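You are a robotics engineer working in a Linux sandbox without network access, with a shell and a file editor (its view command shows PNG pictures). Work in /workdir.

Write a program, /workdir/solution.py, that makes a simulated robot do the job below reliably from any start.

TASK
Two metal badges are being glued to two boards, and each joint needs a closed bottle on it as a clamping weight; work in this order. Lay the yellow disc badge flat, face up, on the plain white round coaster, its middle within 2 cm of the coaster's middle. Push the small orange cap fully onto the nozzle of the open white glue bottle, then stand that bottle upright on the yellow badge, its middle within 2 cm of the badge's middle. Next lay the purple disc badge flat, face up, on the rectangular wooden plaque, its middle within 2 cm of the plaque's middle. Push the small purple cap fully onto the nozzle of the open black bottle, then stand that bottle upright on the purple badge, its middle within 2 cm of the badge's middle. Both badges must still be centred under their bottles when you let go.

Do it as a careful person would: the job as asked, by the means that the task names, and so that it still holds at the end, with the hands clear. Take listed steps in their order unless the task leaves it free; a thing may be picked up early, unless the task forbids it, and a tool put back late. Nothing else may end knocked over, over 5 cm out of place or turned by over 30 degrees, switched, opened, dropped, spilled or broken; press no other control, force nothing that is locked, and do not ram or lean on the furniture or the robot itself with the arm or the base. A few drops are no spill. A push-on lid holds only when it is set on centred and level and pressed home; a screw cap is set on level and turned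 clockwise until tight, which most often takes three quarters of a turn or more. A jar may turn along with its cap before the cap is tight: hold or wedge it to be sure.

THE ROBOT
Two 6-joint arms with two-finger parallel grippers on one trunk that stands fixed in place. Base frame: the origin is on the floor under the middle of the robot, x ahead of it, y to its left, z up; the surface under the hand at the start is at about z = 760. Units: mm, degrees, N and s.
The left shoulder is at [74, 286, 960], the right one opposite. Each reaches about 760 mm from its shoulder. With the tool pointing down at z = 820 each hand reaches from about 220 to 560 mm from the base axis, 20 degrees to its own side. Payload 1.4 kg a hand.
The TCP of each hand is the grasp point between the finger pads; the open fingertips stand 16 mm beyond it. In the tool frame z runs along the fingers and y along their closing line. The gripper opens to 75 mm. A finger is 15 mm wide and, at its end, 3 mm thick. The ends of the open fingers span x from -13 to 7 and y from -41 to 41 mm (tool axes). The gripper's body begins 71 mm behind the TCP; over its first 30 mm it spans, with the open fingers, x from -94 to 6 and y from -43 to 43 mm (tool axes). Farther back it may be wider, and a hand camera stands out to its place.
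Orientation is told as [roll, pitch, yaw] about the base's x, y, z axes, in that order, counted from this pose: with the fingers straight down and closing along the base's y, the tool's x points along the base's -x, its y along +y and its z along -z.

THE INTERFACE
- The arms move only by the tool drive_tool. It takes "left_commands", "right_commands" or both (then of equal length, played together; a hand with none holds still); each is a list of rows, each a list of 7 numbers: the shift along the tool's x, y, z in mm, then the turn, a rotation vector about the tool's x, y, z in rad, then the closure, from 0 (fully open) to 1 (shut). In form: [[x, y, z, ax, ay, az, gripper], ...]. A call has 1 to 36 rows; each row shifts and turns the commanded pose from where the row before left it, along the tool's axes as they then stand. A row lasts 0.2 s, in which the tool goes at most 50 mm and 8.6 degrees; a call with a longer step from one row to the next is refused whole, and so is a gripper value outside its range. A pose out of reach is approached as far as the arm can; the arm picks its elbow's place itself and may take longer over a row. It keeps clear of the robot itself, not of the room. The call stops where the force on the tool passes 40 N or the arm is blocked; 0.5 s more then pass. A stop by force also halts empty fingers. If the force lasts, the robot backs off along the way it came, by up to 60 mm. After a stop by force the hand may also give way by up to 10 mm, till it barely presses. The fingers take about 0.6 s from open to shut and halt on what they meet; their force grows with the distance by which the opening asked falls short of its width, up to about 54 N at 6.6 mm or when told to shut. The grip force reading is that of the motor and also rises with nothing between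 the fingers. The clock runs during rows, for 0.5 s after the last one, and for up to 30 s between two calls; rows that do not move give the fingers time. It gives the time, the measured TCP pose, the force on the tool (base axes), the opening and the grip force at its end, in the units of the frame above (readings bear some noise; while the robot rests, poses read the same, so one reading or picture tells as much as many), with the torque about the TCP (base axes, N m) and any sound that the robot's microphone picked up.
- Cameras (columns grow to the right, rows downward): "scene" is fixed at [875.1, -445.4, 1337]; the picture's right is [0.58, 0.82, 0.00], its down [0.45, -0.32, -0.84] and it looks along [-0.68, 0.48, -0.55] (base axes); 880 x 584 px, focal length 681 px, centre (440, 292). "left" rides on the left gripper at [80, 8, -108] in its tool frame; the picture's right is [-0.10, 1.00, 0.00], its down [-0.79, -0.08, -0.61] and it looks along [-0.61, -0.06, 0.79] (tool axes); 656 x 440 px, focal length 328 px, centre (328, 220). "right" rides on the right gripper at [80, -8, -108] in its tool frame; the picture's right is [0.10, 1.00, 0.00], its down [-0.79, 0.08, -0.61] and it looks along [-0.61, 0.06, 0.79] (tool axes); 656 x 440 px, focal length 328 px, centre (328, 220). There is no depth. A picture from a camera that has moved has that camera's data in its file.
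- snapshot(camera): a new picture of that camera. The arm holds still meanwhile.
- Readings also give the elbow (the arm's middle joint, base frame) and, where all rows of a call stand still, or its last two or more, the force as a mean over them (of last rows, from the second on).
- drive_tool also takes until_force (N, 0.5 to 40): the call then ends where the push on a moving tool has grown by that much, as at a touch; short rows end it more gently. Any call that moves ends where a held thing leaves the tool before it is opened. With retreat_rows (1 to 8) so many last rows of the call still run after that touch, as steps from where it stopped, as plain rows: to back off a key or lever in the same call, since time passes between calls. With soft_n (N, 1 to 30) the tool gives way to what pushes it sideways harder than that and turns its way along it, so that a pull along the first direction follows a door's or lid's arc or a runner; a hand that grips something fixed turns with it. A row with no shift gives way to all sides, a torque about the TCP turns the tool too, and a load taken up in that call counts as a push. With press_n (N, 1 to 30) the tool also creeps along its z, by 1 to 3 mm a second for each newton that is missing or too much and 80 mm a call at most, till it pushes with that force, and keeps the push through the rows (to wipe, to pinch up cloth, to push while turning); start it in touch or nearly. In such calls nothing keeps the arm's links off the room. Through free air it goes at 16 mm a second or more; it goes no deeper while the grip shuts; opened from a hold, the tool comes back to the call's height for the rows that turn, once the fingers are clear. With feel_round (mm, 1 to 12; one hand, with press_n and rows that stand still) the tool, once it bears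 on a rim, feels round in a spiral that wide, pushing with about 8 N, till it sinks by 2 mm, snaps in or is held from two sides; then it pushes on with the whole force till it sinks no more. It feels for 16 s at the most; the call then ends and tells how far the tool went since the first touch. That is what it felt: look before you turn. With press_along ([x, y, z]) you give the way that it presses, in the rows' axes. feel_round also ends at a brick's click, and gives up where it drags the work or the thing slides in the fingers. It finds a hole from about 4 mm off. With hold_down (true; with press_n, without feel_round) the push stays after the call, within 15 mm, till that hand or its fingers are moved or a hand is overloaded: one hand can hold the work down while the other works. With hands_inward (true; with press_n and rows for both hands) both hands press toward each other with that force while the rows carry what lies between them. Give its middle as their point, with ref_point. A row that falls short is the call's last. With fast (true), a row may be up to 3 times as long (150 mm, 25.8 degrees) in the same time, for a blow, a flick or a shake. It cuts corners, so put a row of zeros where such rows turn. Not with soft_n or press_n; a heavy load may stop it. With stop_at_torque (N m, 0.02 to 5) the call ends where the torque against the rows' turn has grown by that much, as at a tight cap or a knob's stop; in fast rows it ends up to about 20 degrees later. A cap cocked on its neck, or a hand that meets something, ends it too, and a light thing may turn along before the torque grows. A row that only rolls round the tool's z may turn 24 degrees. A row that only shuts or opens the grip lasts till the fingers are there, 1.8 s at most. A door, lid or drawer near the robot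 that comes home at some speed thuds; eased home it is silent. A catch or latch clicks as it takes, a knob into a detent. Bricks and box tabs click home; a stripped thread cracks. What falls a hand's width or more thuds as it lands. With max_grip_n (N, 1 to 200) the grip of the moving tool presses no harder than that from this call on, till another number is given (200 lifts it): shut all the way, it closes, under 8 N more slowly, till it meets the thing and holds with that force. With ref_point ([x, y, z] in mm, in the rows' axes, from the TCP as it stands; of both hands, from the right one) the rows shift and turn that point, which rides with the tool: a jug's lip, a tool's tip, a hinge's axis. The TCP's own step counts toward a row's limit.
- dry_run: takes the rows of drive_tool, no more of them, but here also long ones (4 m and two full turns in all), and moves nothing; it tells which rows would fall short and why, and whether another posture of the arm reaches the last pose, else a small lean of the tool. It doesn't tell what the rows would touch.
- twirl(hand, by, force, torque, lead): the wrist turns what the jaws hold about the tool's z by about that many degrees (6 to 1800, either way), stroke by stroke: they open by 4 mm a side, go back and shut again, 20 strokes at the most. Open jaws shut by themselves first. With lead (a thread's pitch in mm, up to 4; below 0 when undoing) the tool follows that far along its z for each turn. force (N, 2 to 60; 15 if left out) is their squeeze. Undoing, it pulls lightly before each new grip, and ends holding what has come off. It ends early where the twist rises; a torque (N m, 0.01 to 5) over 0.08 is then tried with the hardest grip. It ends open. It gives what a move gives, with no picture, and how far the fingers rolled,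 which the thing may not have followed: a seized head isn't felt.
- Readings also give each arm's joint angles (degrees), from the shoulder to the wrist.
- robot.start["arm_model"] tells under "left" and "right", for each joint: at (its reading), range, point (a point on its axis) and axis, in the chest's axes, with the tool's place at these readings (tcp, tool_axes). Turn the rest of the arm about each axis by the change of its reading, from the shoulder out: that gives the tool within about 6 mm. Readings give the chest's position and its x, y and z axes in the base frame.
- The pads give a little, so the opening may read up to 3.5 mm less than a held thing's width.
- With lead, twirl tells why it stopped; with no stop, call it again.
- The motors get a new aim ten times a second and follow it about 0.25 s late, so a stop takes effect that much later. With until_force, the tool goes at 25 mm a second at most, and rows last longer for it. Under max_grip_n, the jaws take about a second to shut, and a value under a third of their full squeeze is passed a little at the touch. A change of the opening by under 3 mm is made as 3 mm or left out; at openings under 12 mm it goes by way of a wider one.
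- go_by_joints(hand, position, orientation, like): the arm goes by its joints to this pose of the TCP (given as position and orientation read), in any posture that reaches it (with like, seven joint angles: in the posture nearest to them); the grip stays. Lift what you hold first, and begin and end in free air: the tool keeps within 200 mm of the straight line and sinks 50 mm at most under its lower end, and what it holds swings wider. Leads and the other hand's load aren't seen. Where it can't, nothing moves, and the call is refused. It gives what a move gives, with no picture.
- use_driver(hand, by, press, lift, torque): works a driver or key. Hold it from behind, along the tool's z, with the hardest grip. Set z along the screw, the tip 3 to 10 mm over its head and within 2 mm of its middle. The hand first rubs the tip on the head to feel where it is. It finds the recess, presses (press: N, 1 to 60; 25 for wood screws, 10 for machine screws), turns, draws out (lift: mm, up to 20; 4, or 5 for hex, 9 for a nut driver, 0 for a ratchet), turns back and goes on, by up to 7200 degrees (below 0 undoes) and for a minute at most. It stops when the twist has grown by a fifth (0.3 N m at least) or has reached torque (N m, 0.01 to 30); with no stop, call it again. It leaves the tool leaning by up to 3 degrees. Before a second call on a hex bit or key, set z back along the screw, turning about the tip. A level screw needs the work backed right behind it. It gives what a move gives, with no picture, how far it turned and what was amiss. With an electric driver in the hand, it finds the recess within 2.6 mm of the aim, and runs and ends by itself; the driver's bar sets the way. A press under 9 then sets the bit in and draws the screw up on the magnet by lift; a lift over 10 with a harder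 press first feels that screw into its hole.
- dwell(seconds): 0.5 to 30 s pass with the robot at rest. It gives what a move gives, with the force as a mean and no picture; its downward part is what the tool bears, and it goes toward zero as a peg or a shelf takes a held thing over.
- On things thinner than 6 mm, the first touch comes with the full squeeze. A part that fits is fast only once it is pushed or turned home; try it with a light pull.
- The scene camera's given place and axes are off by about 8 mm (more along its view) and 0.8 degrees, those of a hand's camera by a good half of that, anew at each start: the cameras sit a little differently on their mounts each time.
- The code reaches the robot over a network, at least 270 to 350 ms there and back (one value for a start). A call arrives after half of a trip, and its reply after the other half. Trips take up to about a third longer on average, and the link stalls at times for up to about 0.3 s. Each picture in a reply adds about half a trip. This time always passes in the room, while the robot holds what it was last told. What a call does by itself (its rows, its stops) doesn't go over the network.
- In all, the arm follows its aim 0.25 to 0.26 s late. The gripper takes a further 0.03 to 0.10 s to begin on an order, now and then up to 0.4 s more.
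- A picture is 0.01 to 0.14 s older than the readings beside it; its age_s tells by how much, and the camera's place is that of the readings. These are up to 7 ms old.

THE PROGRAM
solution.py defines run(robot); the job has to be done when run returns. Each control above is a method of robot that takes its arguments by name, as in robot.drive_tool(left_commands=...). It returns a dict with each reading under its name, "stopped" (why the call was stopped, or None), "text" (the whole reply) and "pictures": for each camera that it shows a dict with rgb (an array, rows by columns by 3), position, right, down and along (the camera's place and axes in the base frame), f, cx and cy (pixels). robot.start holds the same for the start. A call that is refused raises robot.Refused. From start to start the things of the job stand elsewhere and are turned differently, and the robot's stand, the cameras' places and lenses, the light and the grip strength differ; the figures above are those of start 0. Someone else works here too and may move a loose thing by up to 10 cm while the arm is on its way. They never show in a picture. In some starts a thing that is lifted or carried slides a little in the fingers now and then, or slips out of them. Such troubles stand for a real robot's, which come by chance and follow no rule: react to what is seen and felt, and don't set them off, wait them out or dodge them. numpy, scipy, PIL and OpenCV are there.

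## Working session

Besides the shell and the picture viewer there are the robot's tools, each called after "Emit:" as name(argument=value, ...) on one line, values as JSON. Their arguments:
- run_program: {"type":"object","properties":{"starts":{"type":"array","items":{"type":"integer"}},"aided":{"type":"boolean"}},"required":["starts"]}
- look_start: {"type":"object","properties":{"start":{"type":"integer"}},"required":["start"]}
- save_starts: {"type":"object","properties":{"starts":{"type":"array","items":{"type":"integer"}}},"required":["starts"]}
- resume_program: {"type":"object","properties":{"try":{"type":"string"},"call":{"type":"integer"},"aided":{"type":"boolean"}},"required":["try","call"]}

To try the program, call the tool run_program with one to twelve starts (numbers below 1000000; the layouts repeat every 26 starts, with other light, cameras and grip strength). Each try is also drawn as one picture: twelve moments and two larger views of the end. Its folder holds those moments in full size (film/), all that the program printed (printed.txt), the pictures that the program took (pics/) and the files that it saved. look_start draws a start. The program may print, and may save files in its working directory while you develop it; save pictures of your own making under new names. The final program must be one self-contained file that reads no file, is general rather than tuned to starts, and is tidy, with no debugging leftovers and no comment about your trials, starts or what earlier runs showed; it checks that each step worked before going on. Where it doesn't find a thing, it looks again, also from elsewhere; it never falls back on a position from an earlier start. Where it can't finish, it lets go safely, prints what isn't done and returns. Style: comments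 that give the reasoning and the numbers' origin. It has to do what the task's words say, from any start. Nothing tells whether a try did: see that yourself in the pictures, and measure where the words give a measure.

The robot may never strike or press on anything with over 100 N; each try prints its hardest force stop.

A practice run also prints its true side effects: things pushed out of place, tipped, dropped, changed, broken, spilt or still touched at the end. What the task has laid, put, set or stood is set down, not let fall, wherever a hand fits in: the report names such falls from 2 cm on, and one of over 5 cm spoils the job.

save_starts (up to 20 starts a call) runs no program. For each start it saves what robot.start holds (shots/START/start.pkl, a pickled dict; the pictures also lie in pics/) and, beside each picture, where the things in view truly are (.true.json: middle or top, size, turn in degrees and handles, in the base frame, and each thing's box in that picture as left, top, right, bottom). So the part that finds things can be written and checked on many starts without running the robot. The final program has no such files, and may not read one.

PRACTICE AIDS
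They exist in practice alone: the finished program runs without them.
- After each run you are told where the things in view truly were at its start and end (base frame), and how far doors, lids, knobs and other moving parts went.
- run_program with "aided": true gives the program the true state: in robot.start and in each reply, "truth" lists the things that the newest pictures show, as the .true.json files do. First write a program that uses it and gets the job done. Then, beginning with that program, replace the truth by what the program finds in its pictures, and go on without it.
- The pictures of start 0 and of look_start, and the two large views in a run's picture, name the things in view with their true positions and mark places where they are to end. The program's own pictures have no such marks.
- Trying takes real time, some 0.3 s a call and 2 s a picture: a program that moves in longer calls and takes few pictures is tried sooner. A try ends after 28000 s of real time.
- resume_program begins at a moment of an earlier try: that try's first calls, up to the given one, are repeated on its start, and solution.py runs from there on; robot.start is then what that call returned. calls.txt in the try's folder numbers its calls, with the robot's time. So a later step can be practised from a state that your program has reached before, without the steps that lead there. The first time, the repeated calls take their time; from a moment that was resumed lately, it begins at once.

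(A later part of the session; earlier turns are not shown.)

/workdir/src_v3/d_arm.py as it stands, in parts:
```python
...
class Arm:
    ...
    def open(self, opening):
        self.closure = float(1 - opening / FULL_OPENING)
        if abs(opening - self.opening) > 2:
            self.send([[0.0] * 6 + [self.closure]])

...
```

Emit:
run_program(starts=[14,15,16,17,18,19,20,21], aided=true)

```text
start 14: the program ran to its end; ended at 352 s after 194 calls; force stops 0; side effects: none; picture: runs/020_start14/film.png
truly, at the start (base frame, mm): badge blank middle [410.0, 220.0, 763.0], turned -90.0 degrees; blank coaster middle [500.0, 180.0, 762.0], turned -90.0 degrees; glue bottle middle [500.0, 300.0, 832.0], turned -90.0 degrees; badge blank middle [400.0, -70.0, 763.0], turned -90.0 degrees; wooden plaque middle [500.0, -20.0, 767.0], turned -90.0 degrees; resin bottle middle [500.0, -160.0, 832.0], turned -90.0 degrees; resin bottle cap middle [400.0, 120.0, 773.0], turned -90.0 degrees; glue bottle cap middle [400.0, 40.0, 773.0], turned -90.0 degrees
truly, at the end (base frame, mm): badge blank middle [502.0, 179.0, 767.0], turned -80.0 degrees; blank coaster middle [500.0, 180.0, 762.0], turned -90.0 degrees; glue bottle middle [503.0, 178.0, 842.0], turned -108.0 degrees; wooden plaque middle [500.0, -20.0, 767.0], turned -90.0 degrees; resin bottle middle [500.0, -19.0, 852.0], turned -80.0 degrees; glue bottle cap middle [503.0, 178.0, 905.0], turned 52.0 degrees; order card middle [620.0, 410.0, 760.0], turned -86.0 degrees
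truly, parts that move: flamingo pencil pouch zip slider slides from 0 (shut) to 209 (open) mm: 0 at the start, 0 to 0 on the way, 0 at the end; flamingo pencil pouch flap turns from 0 (shut) to 40 (open) degrees: -0 at the start, -0 to -0 on the way, -0 at the end; mailer lid turns from 0 (shut) to 115 (open) degrees: 105 at the start, 105 to 105 on the way, 105 at the end
Bringing the yellow badge to the coaster.
Bringing the orange cap to the white bottle.
TOPPLING orange cap
Setback: toppled.
Setting the orange cap right.
Setback: the orange cap is the other way round.
Setting the orange cap right.
Bringing the orange cap to the white bottle.
Bringing the white bottle to the yellow badge.
Bringing the purple badge to the plaque.
Bringing the purple cap to the black bottle.
Bringing the black bottle to the purple badge.
Done: both badges are centred on their boards, each under its closed bottle.

start 15: the program ran to its end; ended at 261 s after 149 calls; force stops 0; side effects: none; picture: runs/020_start15/film.png
truly, at the start (base frame, mm): badge blank middle [410.0, 170.0, 763.0], turned -90.0 degrees; blank coaster middle [500.0, 130.0, 762.0], turned -90.0 degrees; glue bottle middle [500.0, 250.0, 832.0], turned -90.0 degrees; badge blank middle [400.0, -120.0, 763.0], turned -90.0 degrees; wooden plaque middle [500.0, -70.0, 767.0], turned -90.0 degrees; resin bottle middle [500.0, -210.0, 832.0], turned -90.0 degrees; resin bottle cap middle [400.0, 70.0, 773.0], turned -90.0 degrees; glue bottle cap middle [400.0, -10.0, 773.0], turned -90.0 degrees
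truly, at the end (base frame, mm): badge blank middle [499.0, 131.0, 767.0], turned -90.0 degrees; blank coaster middle [500.0, 130.0, 762.0], turned -90.0 degrees; glue bottle middle [500.0, 130.0, 842.0], turned -105.0 degrees; badge blank middle [502.0, -69.0, 777.0], turned -90.0 degrees; wooden plaque middle [500.0, -70.0, 767.0], turned -90.0 degrees; resin bottle middle [502.0, -69.0, 852.0], turned -74.0 degrees; glue bottle cap middle [500.0, 130.0, 905.0], turned -69.0 degrees; resin bottle cap middle [502.0, -69.0, 916.0], turned -109.0 degrees; order card middle [620.0, 360.0, 760.0], turned -86.0 degrees
truly, parts that move: flamingo pencil pouch zip slider slides from 0 (shut) to 209 (open) mm: 0 at the start, 0 to 0 on the way, 0 at the end; flamingo pencil pouch flap turns from 0 (shut) to 40 (open) degrees: -0 at the start, -0 to -0 on the way, -0 at the end; mailer lid turns from 0 (shut) to 115 (open) degrees: 105 at the start, 105 to 105 on the way, 105 at the end
Bringing the yellow badge to the coaster.
Bringing the orange cap to the white bottle.
Bringing the white bottle to the yellow badge.
Bringing the purple badge to the plaque.
Bringing the purple cap to the black bottle.
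Setback: the right hand has no free way.
Bringing the purple cap to the black bottle.
Bringing the black bottle to the purple badge.
Done: both badges are centred on their boards, each under its closed bottle.

start 16: the program ran to its end; ended at 254 s after 150 calls; force stops 0; side effects: none; picture: runs/020_start16/film.png
truly, at the start (base frame, mm): badge blank middle [410.0, 220.0, 763.0], turned -90.0 degrees; blank coaster middle [500.0, 180.0, 762.0], turned -90.0 degrees; glue bottle middle [500.0, 300.0, 832.0], turned -90.0 degrees; badge blank middle [400.0, -70.0, 763.0], turned -90.0 degrees; wooden plaque middle [500.0, -20.0, 767.0], turned -90.0 degrees; resin bottle middle [500.0, -160.0, 832.0], turned -90.0 degrees; resin bottle cap middle [400.0, 120.0, 773.0], turned -90.0 degrees; glue bottle cap middle [400.0, 40.0, 773.0], turned -90.0 degrees
truly, at the end (base frame, mm): badge blank middle [500.0, 179.0, 767.0], turned -81.0 degrees; blank coaster middle [500.0, 180.0, 762.0], turned -90.0 degrees; glue bottle middle [501.0, 179.0, 842.0], turned -105.0 degrees; wooden plaque middle [500.0, -20.0, 767.0], turned -90.0 degrees; resin bottle middle [501.0, -21.0, 852.0], turned -80.0 degrees; glue bottle cap middle [501.0, 179.0, 905.0], turned -68.0 degrees; order card middle [620.0, 410.0, 760.0], turned -86.0 degrees; resin bottle cap middle [501.0, -21.0, 916.0], turned -100.0 degrees
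truly, parts that move: flamingo pencil pouch zip slider slides from 0 (shut) to 209 (open) mm: 0 at the start, 0 to 0 on the way, 0 at the end; flamingo pencil pouch flap turns from 0 (shut) to 40 (open) degrees: -0 at the start, -0 to -0 on the way, -0 at the end; mailer lid turns from 0 (shut) to 115 (open) degrees: 105 at the start, 105 to 105 on the way, 105 at the end
Bringing the yellow badge to the coaster.
Bringing the orange cap to the white bottle.
Setback: the left hand has no free way.
Bringing the orange cap to the white bottle.
Bringing the white bottle to the yellow badge.
Bringing the purple badge to the plaque.
Bringing the purple cap to the black bottle.
Bringing the black bottle to the purple badge.
Done: both badges are centred on their boards, each under its closed bottle.

start 17: the program ran to its end; ended at 372 s after 204 calls; force stops 0; side effects: none; picture: runs/020_start17/film.png
truly, at the start (base frame, mm): badge blank middle [410.0, 120.0, 763.0], turned -90.0 degrees; blank coaster middle [500.0, 80.0, 762.0], turned -90.0 degrees; glue bottle middle [500.0, 200.0, 832.0], turned -90.0 degrees; badge blank middle [400.0, -170.0, 763.0], turned -90.0 degrees; wooden plaque middle [500.0, -120.0, 767.0], turned -90.0 degrees; resin bottle middle [500.0, -260.0, 832.0], turned -90.0 degrees; glue bottle cap middle [400.0, -60.0, 773.0], turned -90.0 degrees; resin bottle cap middle [400.0, 20.0, 773.0], turned -90.0 degrees; mailer box middle [500.0, 580.0, 790.0], turned -90.0 degrees; mailer lid middle [608.0, 580.0, 913.0], turned to 105.0 degrees (shut 0.0, open 115.0)
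truly, at the end (base frame, mm): badge blank middle [501.0, 81.0, 767.0], turned -89.0 degrees; blank coaster middle [500.0, 79.0, 762.0], turned -90.0 degrees; glue bottle middle [502.0, 79.0, 842.0], turned -104.0 degrees; badge blank middle [499.0, -121.0, 777.0], turned -88.0 degrees; wooden plaque middle [500.0, -120.0, 767.0], turned -90.0 degrees; resin bottle middle [498.0, -121.0, 852.0], turned -73.0 degrees; resin bottle cap middle [498.0, -120.0, 916.0], turned -58.0 degrees; glue bottle cap middle [502.0, 79.0, 905.0], turned -74.0 degrees
truly, parts that move: mailer lid turns from 0 (shut) to 115 (open) degrees: 105 at the start, 105 to 105 on the way, 105 at the end; flamingo pencil pouch zip slider slides from 0 (shut) to 209 (open) mm: 0 at the start, 0 to 0 on the way, 0 at the end; flamingo pencil pouch flap turns from 0 (shut) to 40 (open) degrees: -0 at the start, -0 to -0 on the way, -0 at the end
Bringing the yellow badge to the coaster.
Bringing the orange cap to the white bottle.
Bringing the white bottle to the yellow badge.
Bringing the purple badge to the plaque.
Bringing the purple cap to the black bottle.
TOPPLING purple cap
Setback: toppled.
Setting the purple cap right.
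Setback: the purple cap is the other way round.
Setting the purple cap right.
Bringing the purple cap to the black bottle.
Bringing the black bottle to the purple badge.
Done: both badges are centred on their boards, each under its closed bottle.

start 18: the program ran to its end; ended at 299 s after 175 calls; force stops 0; side effects: none; picture: runs/020_start18/film.png
truly, at the start (base frame, mm): badge blank middle [360.0, 170.0, 763.0], turned -90.0 degrees; blank coaster middle [450.0, 130.0, 762.0], turned -90.0 degrees; glue bottle middle [450.0, 250.0, 832.0], turned -90.0 degrees; badge blank middle [350.0, -120.0, 763.0], turned -90.0 degrees; wooden plaque middle [450.0, -70.0, 767.0], turned -90.0 degrees; resin bottle middle [450.0, -210.0, 832.0], turned -90.0 degrees; resin bottle cap middle [350.0, 70.0, 773.0], turned -90.0 degrees; glue bottle cap middle [350.0, -10.0, 773.0], turned -90.0 degrees; order card middle [570.0, 360.0, 760.0], turned -86.0 degrees
truly, at the end (base frame, mm): badge blank middle [452.0, 130.0, 767.0], turned -90.0 degrees; blank coaster middle [450.0, 130.0, 762.0], turned -90.0 degrees; glue bottle middle [454.0, 129.0, 842.0], turned -166.0 degrees; badge blank middle [450.0, -70.0, 777.0], turned -91.0 degrees; wooden plaque middle [450.0, -70.0, 767.0], turned -90.0 degrees; resin bottle middle [452.0, -70.0, 852.0], turned -73.0 degrees; glue bottle cap middle [454.0, 129.0, 905.0], turned -126.0 degrees; mailer lid middle [558.0, 630.0, 913.0], turned to 105.0 degrees (shut 0.0, open 115.0); mailer box middle [450.0, 630.0, 790.0], turned -90.0 degrees; resin bottle cap middle [452.0, -69.0, 916.0], turned -99.0 degrees; order card middle [570.0, 360.0, 760.0], turned -86.0 degrees
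truly, parts that move: flamingo pencil pouch zip slider slides from 0 (shut) to 209 (open) mm: 0 at the start, 0 to 0 on the way, 0 at the end; flamingo pencil pouch flap turns from 0 (shut) to 40 (open) degrees: -0 at the start, -0 to -0 on the way, -0 at the end; mailer lid turns from 0 (shut) to 115 (open) degrees: 105 at the start, 105 to 105 on the way, 105 at the end
Bringing the yellow badge to the coaster.
Bringing the orange cap to the white bottle.
Bringing the white bottle to the yellow badge.
TOPPLING white bottle
Setback: toppled.
Setting the white bottle right.
Bringing the white bottle to the yellow badge.
Bringing the purple badge to the plaque.
Bringing the purple cap to the black bottle.
Bringing the black bottle to the purple badge.
Done: both badges are centred on their boards, each under its closed bottle.

start 19: the program ran to its end; ended at 469 s after 290 calls; force stops 0; side effects: none; picture: runs/020_start19/film.png
truly, at the start (base frame, mm): badge blank middle [410.0, 170.0, 763.0], turned -90.0 degrees; blank coaster middle [500.0, 130.0, 762.0], turned -90.0 degrees; glue bottle middle [500.0, 250.0, 832.0], turned -90.0 degrees; badge blank middle [400.0, -120.0, 763.0], turned -90.0 degrees; wooden plaque middle [500.0, -70.0, 767.0], turned -90.0 degrees; resin bottle middle [500.0, -210.0, 832.0], turned -90.0 degrees; glue bottle cap middle [400.0, -10.0, 773.0], turned -90.0 degrees; resin bottle cap middle [400.0, 70.0, 773.0], turned -90.0 degrees; mailer box middle [500.0, 630.0, 790.0], turned -90.0 degrees; mailer lid middle [608.0, 630.0, 913.0], turned to 105.0 degrees (shut 0.0, open 115.0)
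truly, at the end (base frame, mm): badge blank middle [502.0, 131.0, 767.0], turned -91.0 degrees; blank coaster middle [500.0, 130.0, 762.0], turned -90.0 degrees; glue bottle middle [503.0, 129.0, 842.0], turned -105.0 degrees; badge blank middle [500.0, -70.0, 777.0], turned -90.0 degrees; wooden plaque middle [500.0, -70.0, 767.0], turned -90.0 degrees; resin bottle middle [501.0, -71.0, 852.0], turned -147.0 degrees; glue bottle cap middle [503.0, 129.0, 905.0], turned -69.0 degrees; resin bottle cap middle [501.0, -71.0, 916.0], turned -171.0 degrees; order card middle [620.0, 360.0, 760.0], turned -86.0 degrees
truly, parts that move: mailer lid turns from 0 (shut) to 115 (open) degrees: 105 at the start, 105 to 105 on the way, 105 at the end; flamingo pencil pouch zip slider slides from 0 (shut) to 209 (open) mm: 0 at the start, 0 to 0 on the way, 0 at the end; flamingo pencil pouch flap turns from 0 (shut) to 40 (open) degrees: -0 at the start, -0 to -0 on the way, -0 at the end
Bringing the yellow badge to the coaster.
Bringing the orange cap to the white bottle.
Bringing the white bottle to the yellow badge.
Bringing the purple badge to the plaque.
Bringing the purple cap to the black bottle.
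Bringing the black bottle to the purple badge.
TOPPLING black bottle
Setback: toppled.
Setting the black bottle right.
Setback: the black bottle has been moved.
Setting the black bottle right.
Setback: the black bottle is not where it was.
Setting the black bottle right.
Setback: the black bottle is not where it was.
Setting the black bottle right.
Setback: the black bottle is not where it was.
Setting the black bottle right.
Setback: the black bottle is not where it was.
Setting the black bottle right.
Setback: the black bottle is not where it was.
Setting the black bottle right.
Setback: the black bottle has been moved.
Setting the black bottle right.
Bringing the black bottle to the purple badge.
Done: both badges are centred on their boards, each under its closed bottle.

start 20: the program ran to its end; ended at 498 s after 239 calls; force stops 0; side effects: none; picture: runs/020_start20/film.png
truly, at the start (base frame, mm): badge blank middle [360.0, 170.0, 763.0], turned -90.0 degrees; blank coaster middle [450.0, 130.0, 762.0], turned -90.0 degrees; glue bottle middle [450.0, 250.0, 832.0], turned -90.0 degrees; badge blank middle [350.0, -120.0, 763.0], turned -90.0 degrees; wooden plaque middle [450.0, -70.0, 767.0], turned -90.0 degrees; resin bottle middle [450.0, -210.0, 832.0], turned -90.0 degrees; resin bottle cap middle [350.0, 70.0, 773.0], turned -90.0 degrees; glue bottle cap middle [350.0, -10.0, 773.0], turned -90.0 degrees; order card middle [570.0, 360.0, 760.0], turned -86.0 degrees
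truly, at the end (base frame, mm): badge blank middle [451.0, 130.0, 767.0], turned -89.0 degrees; blank coaster middle [450.0, 130.0, 762.0], turned -90.0 degrees; glue bottle middle [451.0, 128.0, 842.0], turned 34.0 degrees; badge blank middle [452.0, -70.0, 777.0], turned -92.0 degrees; wooden plaque middle [450.0, -70.0, 767.0], turned -90.0 degrees; resin bottle middle [452.0, -69.0, 852.0], turned -72.0 degrees; glue bottle cap middle [451.0, 128.0, 905.0], turned 75.0 degrees; mailer box middle [450.0, 630.0, 790.0], turned -90.0 degrees; order card middle [570.0, 360.0, 760.0], turned -86.0 degrees; resin bottle cap middle [452.0, -69.0, 916.0], turned -99.0 degrees
truly, parts that move: flamingo pencil pouch zip slider slides from 0 (shut) to 209 (open) mm: 0 at the start, 0 to 0 on the way, 0 at the end; flamingo pencil pouch flap turns from 0 (shut) to 40 (open) degrees: -0 at the start, -0 to -0 on the way, -0 at the end; mailer lid turns from 0 (shut) to 115 (open) degrees: 105 at the start, 105 to 105 on the way, 105 at the end; stapler arm turns from 0 (shut) to 9 (open) degrees: -0 at the start, -0 to -0 on the way, -0 at the end
Bringing the yellow badge to the coaster.
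Bringing the orange cap to the white bottle.
Bringing the white bottle to the yellow badge.
TOPPLING white bottle
Setback: toppled.
Setting the white bottle right.
Setback: the left hand meets nothing where it should.
Setting the white bottle right.
Setting the white bottle right.
Setback: the white bottle has been moved.
Setting the white bottle right.
Bringing the white bottle to the yellow badge.
Bringing the purple badge to the plaque.
Bringing the purple cap to the black bottle.
Bringing the black bottle to the purple badge.
Done: both badges are centred on their boards, each under its closed bottle.

start 21: the program ran to its end; ended at 308 s after 192 calls; force stops 0; side effects: glue tipped; resin/cap tipped; picture: runs/020_start21/film.png
truly, at the start (base frame, mm): badge blank middle [410.0, 220.0, 763.0], turned -90.0 degrees; blank coaster middle [500.0, 180.0, 762.0], turned -90.0 degrees; glue bottle middle [500.0, 300.0, 832.0], turned -90.0 degrees; badge blank middle [400.0, -70.0, 763.0], turned -90.0 degrees; wooden plaque middle [500.0, -20.0, 767.0], turned -90.0 degrees; resin bottle middle [500.0, -160.0, 832.0], turned -90.0 degrees; resin bottle cap middle [400.0, 120.0, 773.0], turned -90.0 degrees; glue bottle cap middle [400.0, 40.0, 773.0], turned -90.0 degrees
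truly, at the end (base frame, mm): badge blank middle [521.0, 140.0, 767.0], turned -53.0 degrees; blank coaster middle [516.0, 144.0, 762.0], turned -75.0 degrees; glue bottle middle [339.0, 63.0, 784.0], turned -129.0 degrees; badge blank middle [400.0, -70.0, 763.0], turned -90.0 degrees; wooden plaque middle [500.0, -24.0, 767.0], turned -88.0 degrees; resin bottle middle [500.0, -160.0, 832.0], turned -90.0 degrees; resin bottle cap middle [393.0, 99.0, 768.0], turned -43.0 degrees; mailer box middle [500.0, 680.0, 790.0], turned -90.0 degrees; order card middle [620.0, 410.0, 760.0], turned -86.0 degrees; mailer lid middle [608.0, 680.0, 913.0], turned to 105.0 degrees (shut 0.0, open 115.0)
truly, parts that move: flamingo pencil pouch zip slider slides from 0 (shut) to 209 (open) mm: 0 at the start, 0 to 0 on the way, 0 at the end; flamingo pencil pouch flap turns from 0 (shut) to 40 (open) degrees: -0 at the start, -0 to -0 on the way, -0 at the end; mailer lid turns from 0 (shut) to 115 (open) degrees: 105 at the start, 105 to 105 on the way, 105 at the end; stapler arm turns from 0 (shut) to 9 (open) degrees: -0 at the start, -0 to -0 on the way, -0 at the end
Bringing the yellow badge to the coaster.
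Bringing the orange cap to the white bottle.
Setback: the orange cap did not snap home.
Bringing the orange cap to the white bottle.
Setback: the white bottle does not show where it should be.
Setback: something holds the left hand up.
Bringing the orange cap to the white bottle.
Setback: the orange cap did not snap home.
Setback: something holds the left hand up.
Setting the white bottle right.
Setback: the white bottle lies where no hand can take it.
Setting the white bottle right.
Setback: the white bottle lies where no hand can take it.
Setting the white bottle right.
Setback: the white bottle lies where no hand can take it.
Setting the white bottle right.
Setback: the white bottle lies where no hand can take it.
Setting the white bottle right.
Setback: the white bottle lies where no hand can take it.
Setting the white bottle right.
Setback: the white bottle lies where no hand can take it.
Setting the white bottle right.
Setback: the white bottle lies where no hand can take it.
Not done: the orange cap is not on the white bottle.
Not done: the white bottle is not on the yellow badge.
Not done: the purple badge is not on the plaque.
Not done: the purple cap is not on the black bottle.
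Not done: the black bottle is not on the purple badge.
```

```bash
cd /workdir; python3 replay.py 20:21 2>&1 | sed -n '28,100p' | cut -c1-300 | sed 's/ [a-z]*\[[^]]*\]\(([0-9.]*)\)\? p[cb][pe]\[[^]]*\]//' 
```

```text
Bringing the orange cap to the white bottle.
 24 l t41 n6 take/travel/move tcp [393.8  46.  832.7] miss [-1.1 -0.6 -0.9] [ 0.1  0.2 -0.2] F [2.3 0.5 0.5] w 44.8
 25 LOOK left take/see/glance err [ 2.9 -4.8  1.9 -2.1 -2.1  1.6] ybe[ 5.7 -2. ] pbe[2.8 0.8] cr[ 6. -2.] pe[ 2.4 -0.9] 
 26 l t43 n5 take/move tcp [402.   40.1 783.3] miss [-0.7 -0.6 -0.3] [0.1 0.2 0.1] F [-0.8  1.   2.2] w 44.8
 27 LOOK left take/glance err [ 3.  -6.4  2.2 -2.2 -1.9  1.3] pbe[3.  0.8] 
 28 l t46 n7 take/settle/move tcp [403.9  40.8 783.7] miss [0.7 0.4 0.2] [0.2 0.1 0.1] F [ 0.  -0.1  0.9] w 44.8
 29 l t48 n2 take/relax tcp [403.7  40.5 783.6] went [-0.2 -0.3 -0.1] F [-2.3  0.6  0.1] w 44.8
 30 l t50 n3 take/shut tcp [403.9  40.3 783.9] went [ 0.2 -0.2  0.3] F [-2.1  1.3 -0.3] w 15.2
 31 l t52 n5 take/move tcp [403.2  40.1 805.1] miss [-0.7 -0.2 -0.9] [ 0.2  0.2 -0.1] F [ 0.2 -0.1 -2.4] w 15.2
 32 LOOK left take err pbe[2.9 0.9]  HELD err [ 5.2 -1.3 -1.5] tilt true 0 est 1.0 NOFIT
 33 LOOK scene  err [-2.3 -0.7 -0.3 -0.9  0.2 -0.4] wbe[ 7.5 -1.4] cr[ 6.  -2.1] pe[ 3.1 -1.3] 
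 34 l t59 n23 push_on/travel/move tcp [505.1 299.5 949.6] miss [ 0.2  0.8 -0.9] [0.1 0.4 0. ] F [-9.2  0.  -3.7] w 15.2
 35 LOOK left push_on/see/glance err [ 6.5 -2.1  2.6 -1.2 -3.2  1.3] wbe[ 6.9 -2.1] ybe[ 5.8 -2.3] cr[ 5.8 -2.3]  HELD err [ 5.4 -1.8  0.2] tilt true 0 est 2.1 NOFIT
 36 l t62 n4 push_on/move tcp [505.7 298.  934.6] miss [-0.1  0.1 -0.2] [-0.1  0.2 -0. ] F [-12.3   0.6  -3.2] w 15.2
 37 LOOK left push_on/see/glance err [ 7.4 -0.9  1.9 -1.1 -3.3  1.3] wbe[ 7.7 -2.8] ybe[ 5.9 -2.8] cr[ 6.  -2.9]  HELD err [ 6.4 -2.8 -0.1] tilt true 2 est 0.1 NOFIT
 38 l t64 n3 push_on/settle/move tcp [508.2 297.  940.7] miss [ 1.6 -0.3  5.9] [-0.1 -0.5 -0.2] F [1.9 0.2 2.2] w 15.2
 39 l t66 n4 push_on/settle/move tcp [507.1 297.8 933.2] miss [ 0.5  0.6 -1.6] [ 0.1 -0.3  0.1] F [ 7.8 -0.2  2.1] w 15.2
 40 l t67 n2 push_on/move tcp [506.7 296.6 923. ] miss [ 0.1 -0.7 -1.7] [-0.2 -0.1 -0.2] F [7.2 0.  1.7] w 15.2
 41 l t68 n2 push_on/move tcp [506.5 297.1 919.2] miss [-0.1 -0.1  0.4] [-0.1 -0.2  0.2] F [ 0.6 -0.4  0.7] w 15.2
 42 l t70 n3 push_on/move tcp [506.5 297.3 912.7] miss [-0.1  0.1  0.9] [ 0.1 -0.1 -0.1] F [-1.8  0.1  0.4] w 15.2
 43 l t71 n1 push_on/move tcp [507.6 296.8 906.9] miss [ 1.1 -0.5  1.1] [ 0.  -0.5  0. ] F [3.9 0.2 4.1] w 15.2 heard: snap
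 44 LOOK left push_on err [ 6.9 -1.3  1.2 -1.3 -3.4  1.4] wbe[ 6.5 -3.3] ybe[ 5.8 -3. ] cr[ 5.9 -3. ]  HELD err [ 5.7 -2.1 -0.3] tilt true 1 est 0.9 NOFIT
 45 l t74 n7 push_on/press tcp [508.6 296.8 905.6] went [ 1.1 -0.2 -0.4] F [-0.3  0.2  7.1] w 15.2
 46 l t76 n5 push_on/press tcp [508.2 296.9 905.2] went [-0.4  0.1 -0.4] F [-0.   0.3 10.6] w 15.2
 47 l t78 n4 push_on/press tcp [507.9 296.7 905.1] went [-0.3 -0.1 -0.1] F [-3.5  0.  12.4] w 15.2
 48 l t79 n4 push_on/press tcp [507.6 297.1 904.8] went [-0.3  0.3 -0.3] F [-2.7 -0.  16. ] w 15.2
 49 l t81 n5 push_on/press tcp [507.5 297.  904.1] went [-0.1 -0.  -0.7] F [-2.9  0.1 19.8] w 15.2
 50 l t83 n5 push_on/press tcp [505.5 296.6 902.3] went [-2.  -0.4 -1.8] F [-0.8  0.2 24. ] w 15.2
 51 l t84 n5 push_on/press tcp [503.3 297.3 898.4] went [-2.2  0.7 -3.9] F [-1.2  0.6 26.6] w 15.2
 52 l t86 n5 push_on/press tcp [501.8 297.  897.2] went [-1.6 -0.3 -1.2] F [ 0.6  0.5 30.5] w 15.2
 53 l t92 n24 push_on/press tcp [505.6 297.  905.8] went [ 3.9 -0.   8.7] F [-1.9  0.2 -1.1] w 15.2
 54 l t94 n7 push_on/move tcp [506.4 296.5 935.9] miss [-1.1 -0.2 -6.8] [-0.   1.   0.1] F [-7.  -0.3 -4. ] w 15.2
Setback: the orange cap did not snap home.
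 55 l t95 n2 recover/move tcp [505.1 296.5 943.6] miss [-1.3 -0.  -7.3] [ 0.   0.6 -0. ] F [-4.8  0.7 -3.3] w 15.2
 56 LOOK left recover err [ 7.6 -1.6  1.5 -1.  -3.1  1.3] ybe[ 5.8 -3.1] cr[ 5.8 -3.2]  HELD err [ 6.2 -2.8  0.1] tilt true 2 est 0.0 NOFIT
 57 LOOK scene recover err [-3.4 -1.5 -0.1 -0.9  0.2 -0.5] ybe[ 5.9 -3.1] pbe[ 2.5 -0.7] cr[ 5.9 -3. ] pe[ 2.9 -2.4] 
Bringing the orange cap to the white bottle.
 58 LOOK scene  err [-3.3 -1.7  0.  -0.9  0.2 -0.5] ybe[ 5.9 -3.2] pbe[ 2.5 -0.8] cr[ 5.9 -2.9] pe[ 2.8 -2.4] 
 59 l t100 n1 push_on/travel/move tcp [507.2 296.6 945.7] miss [-0.3 -0.  -4.1] [0.1 0.4 0.1] F [-6.1  0.4 -4.4] w 15.2
 60 LOOK left push_on/see/glance err [ 7.7 -1.6  1.7 -1.  -3.   1.3] ybe[ 6. -3.] cr[ 5.9 -3.1]  HELD err [ 6.9 -2.4  1. ] tilt true 2 est 0.5 NOFIT
 61 LOOK left push_on/see/glance err [ 7.8 -1.6  1.7 -1.  -2.9  1.2] ybe[ 5.9 -3. ] cr[ 5.8 -3.1]  HELD err [ 6.9 -2.4  1.1] tilt true 2 est 0.5 NOFIT
Setback: the white bottle does not show where it should be.
 62 l t104 n3 recover/move tcp [506.8 295.7 956.5] miss [-0.1 -0.9 -4. ] [ 0.   0.5 -0.1] F [ 0.5  0.4 -2. ] w 15.2
 63 LOOK left recover err [ 7.8 -1.4  1.7 -1.  -2.9  1.3] ybe[ 6. -3.] cr[ 6. -3.]  HELD err [ 8.2 -2.6 -1. ] tilt true 3 est 4.2 NOFIT UNKNOWN ['white bottle']
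 64 LOOK scene recover err [-3.  -1.7  0.1 -0.9  0.2 -0.5] wbe[13.6 86.6](0.60) ybe[ 6.  -3.1] pbe[ 2.6 -0.9] cr[ 6. -3.] pe[ 3.  -2.4] 
 65 l t110 n19 put_aside/<genexpr>/set_down/travel/move tcp [425.8  34.9 885.8] miss [48.9 33.8 75.8] [  9.9 -16.   -0.4] F [-2.5  3.9 25.3] w 20.5
Setback: something holds the left hand up.
 66 LOOK left recover err [ 4.4 -3.5  6.  -2.6 -3.2  1.3] bbe[ 1.6 -1.4] cr[ 5.8 -2.2] pe[ 2.8 -2. ](0.84)  HELD err [ 5.9 -1.  -3. ] tilt true 34 est 20.2 NOFIT
 67 LOOK scene recover err [-2.4 -1.6 -0.1 -0.9  0.2 -0.4] ybe[ 5.8 -2.7] pbe[ 2.7 -0.6] cr[ 5.8 -2.3](0.76) pe[ 3.  -1.9] 
Bringing the orange cap to the white bottle.
 68 LOOK scene  err [-2.4 -1.7 -0.1 -0.9  0.2 -0.4] ybe[ 5.8 -2.9] pbe[ 2.7 -0.6] cr[ 5.8 -2.3](0.73) pe[ 3.  -1.9] 
 69 l t119 n25 push_on/travel/move tcp [506.5 385.8 946.4] miss [-1.4 -1.4 -4.6] [0.1 0.5 0.2] F [ 0.3 -1.2 -3. ] w 15.2
 70 LOOK left push_on/see/glance err [ 6.6 -0.4  3.3 -0.3 -2.9  1.4] ybe[ 5.9 -2.5] cr[ 5.6 -2.2]  HELD err [ 6.2 -2.5  1.8] tilt true 1 est 1.7 NOFIT
 71 LOOK left push_on/see/glance err [ 6.5 -0.1  3.  -0.3 -2.8  1.5] ybe[ 6.  -2.3] cr[ 5.7 -2.1]  HELD err [ 6.1 -2.2  1.4] tilt true 1 est 1.4 NOFIT
 72 l t123 n3 push_on/move tcp [508.4 385.7 932.6] miss [-0.4 -1.6 -2.3] [-0.4  0.5 -0.3] F [-1.5 -0.6 -1.2] w 15.2
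 73 LOOK left push_on/see/glance err [ 7.2  0.7  2.7 -0.3 -2.9  1.5] ybe[ 5.9 -2.6] cr[ 5.7 -2.3]  HELD err [ 7.5 -2.   1.8] tilt true 1 est 0.5 NOFIT
 74 LOOK left push_on/see/glance err [ 7.2  0.8  2.5 -0.4 -2.8  1.5] ybe[ 5.9 -2.6] cr[ 5.7 -2.4]  HELD err [ 7.5 -1.9  1.7] tilt true 1 est 0.6 NOFIT
 75 l t127 n4 push_on/settle/move tcp [509.8 388.6 937. ] miss [0.7 1.5 2.3] [-0.1 -0.1 -0.1] F [ 1.9  0.2 -2.3] w 15.2
 76 l t129 n4 push_on/settle/move tcp [509.  387.2 934. ] miss [-0.2  0.1 -0.8] [0.  0.2 0. ] F [12.5  1.9  0.6] w 15.2
 77 l t130 n2 push_on/move tcp [508.7 386.6 922.2] miss [-0.5 -0.4 -2.6] [-0.3  0.5 -0. ] F [ 9.4  1.8 -0.2] w 15.2
 78 l t131 n2 push_on/move tcp [508.9 386.8 917.6] miss [-0.2 -0.2 -1.1] [-0.1  0.2 -0. ] F [ 6.5  0.6 -0.7] w 15.2
 79 l t132 n2 push_on/move tcp [508.8 386.7 910.5] miss [-0.4 -0.4 -1.3] [-0.1  0.2 -0. ] F [ 7.8  1.5 -0.7] w 15.2
 80 l t134 n2 push_on/move tcp [508.5 386.8 908.3] miss [-0.6 -0.3  2.6] [-0.1 -0.1 -0. ] F [5.9 1.3 0.9] w 15.2
 81 LOOK left push_on err [ 7.7  0.9 -0.1 -0.8 -3.   1.4] wbe[ 7.9 -2.7] ybe[ 6.  -2.8] cr[ 5.8 -2.6]  HELD err [ 8.  -1.9 -1. ] tilt true 1 est 0.5 NOFIT
 82 l t137 n8 push_on/press tcp [507.9 386.3 904.6] went [-1.2 -0.3 -1. ] F [0.7 0.5 6.4] w 15.2
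 83 l t139 n5 push_on/press tcp [507.5 386.2 904.2] went [-0.4 -0.1 -0.4] F [-3.4 -0.1  8.1] w 15.2
 84 l t140 n4 push_on/press tcp [507.7 385.8 903.9] went [ 0.1 -0.4 -0.3] F [-2.2  0.2 11.3] w 15.2
 85 l t142 n4 push_on/press tcp [507.3 386.  903.6] went [-0.3  0.2 -0.3] F [ 2.4  0.8 16.3] w 15.2
 86 l t144 n5 push_on/press tcp [506.9 386.4 903.2] went [-0.5  0.4 -0.4] F [-3.4 -0.3 17.5] w 15.2
 87 l t146 n5 push_on/press tcp [506.4 386.3 902.7] went [-0.5 -0.1 -0.4] F [-2.9  0.7 21.5] w 15.2
 88 l t148 n5 push_on/press tcp [503.5 386.6 900.8] went [-2.8  0.3 -2. ] F [ 0.3  0.8 26.5] w 15.2
 89 l t149 n5 push_on/press tcp [502.8 386.7 896. ] went [-0.7  0.1 -4.7] F [-1.1  0.1 28.9] w 15.2
 90 l t155 n24 push_on/press tcp [506.7 386.8 905.7] went [3.8 0.2 9.7] F [-6.2 -0.9 -3.5] w 15.2
```

View /workdir/runs/020_start21/film.png

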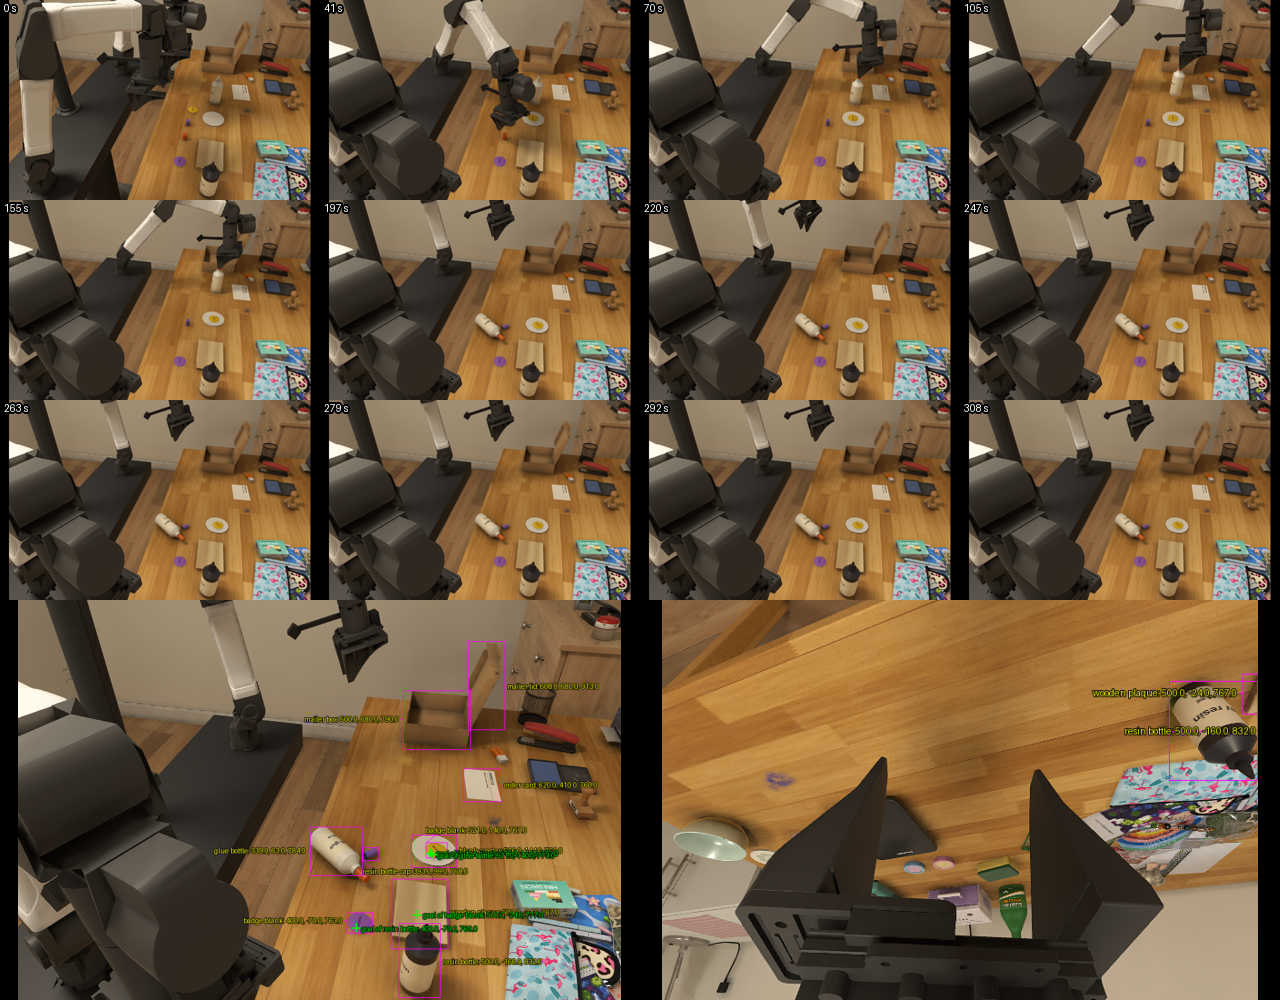

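```bash
cd /workdir; python3 - <<'E'
import pickle,glob,collections
c=collections.Counter()
for f in glob.glob('runs/0[12]*/log.pkl'):
    L=pickle.load(open(f,'rb'))
    for n,k,o in L:
        if o.get('heard') or 'heard' in o.get('text',''): c[n,str(o.get('heard'))]+=1
print(c)
L=pickle.load(open('runs/020_start21/log.pkl','rb'))
print([ (k,v) for k,v in L[44][2].items() if k not in('truth','pictures')])
E
```

```text
Counter({('drive_tool', 'snap'): 114, ('drive_tool', 'thud'): 5})
[('stopped', None), ('text', 'taken'), ('taken', '')]
```

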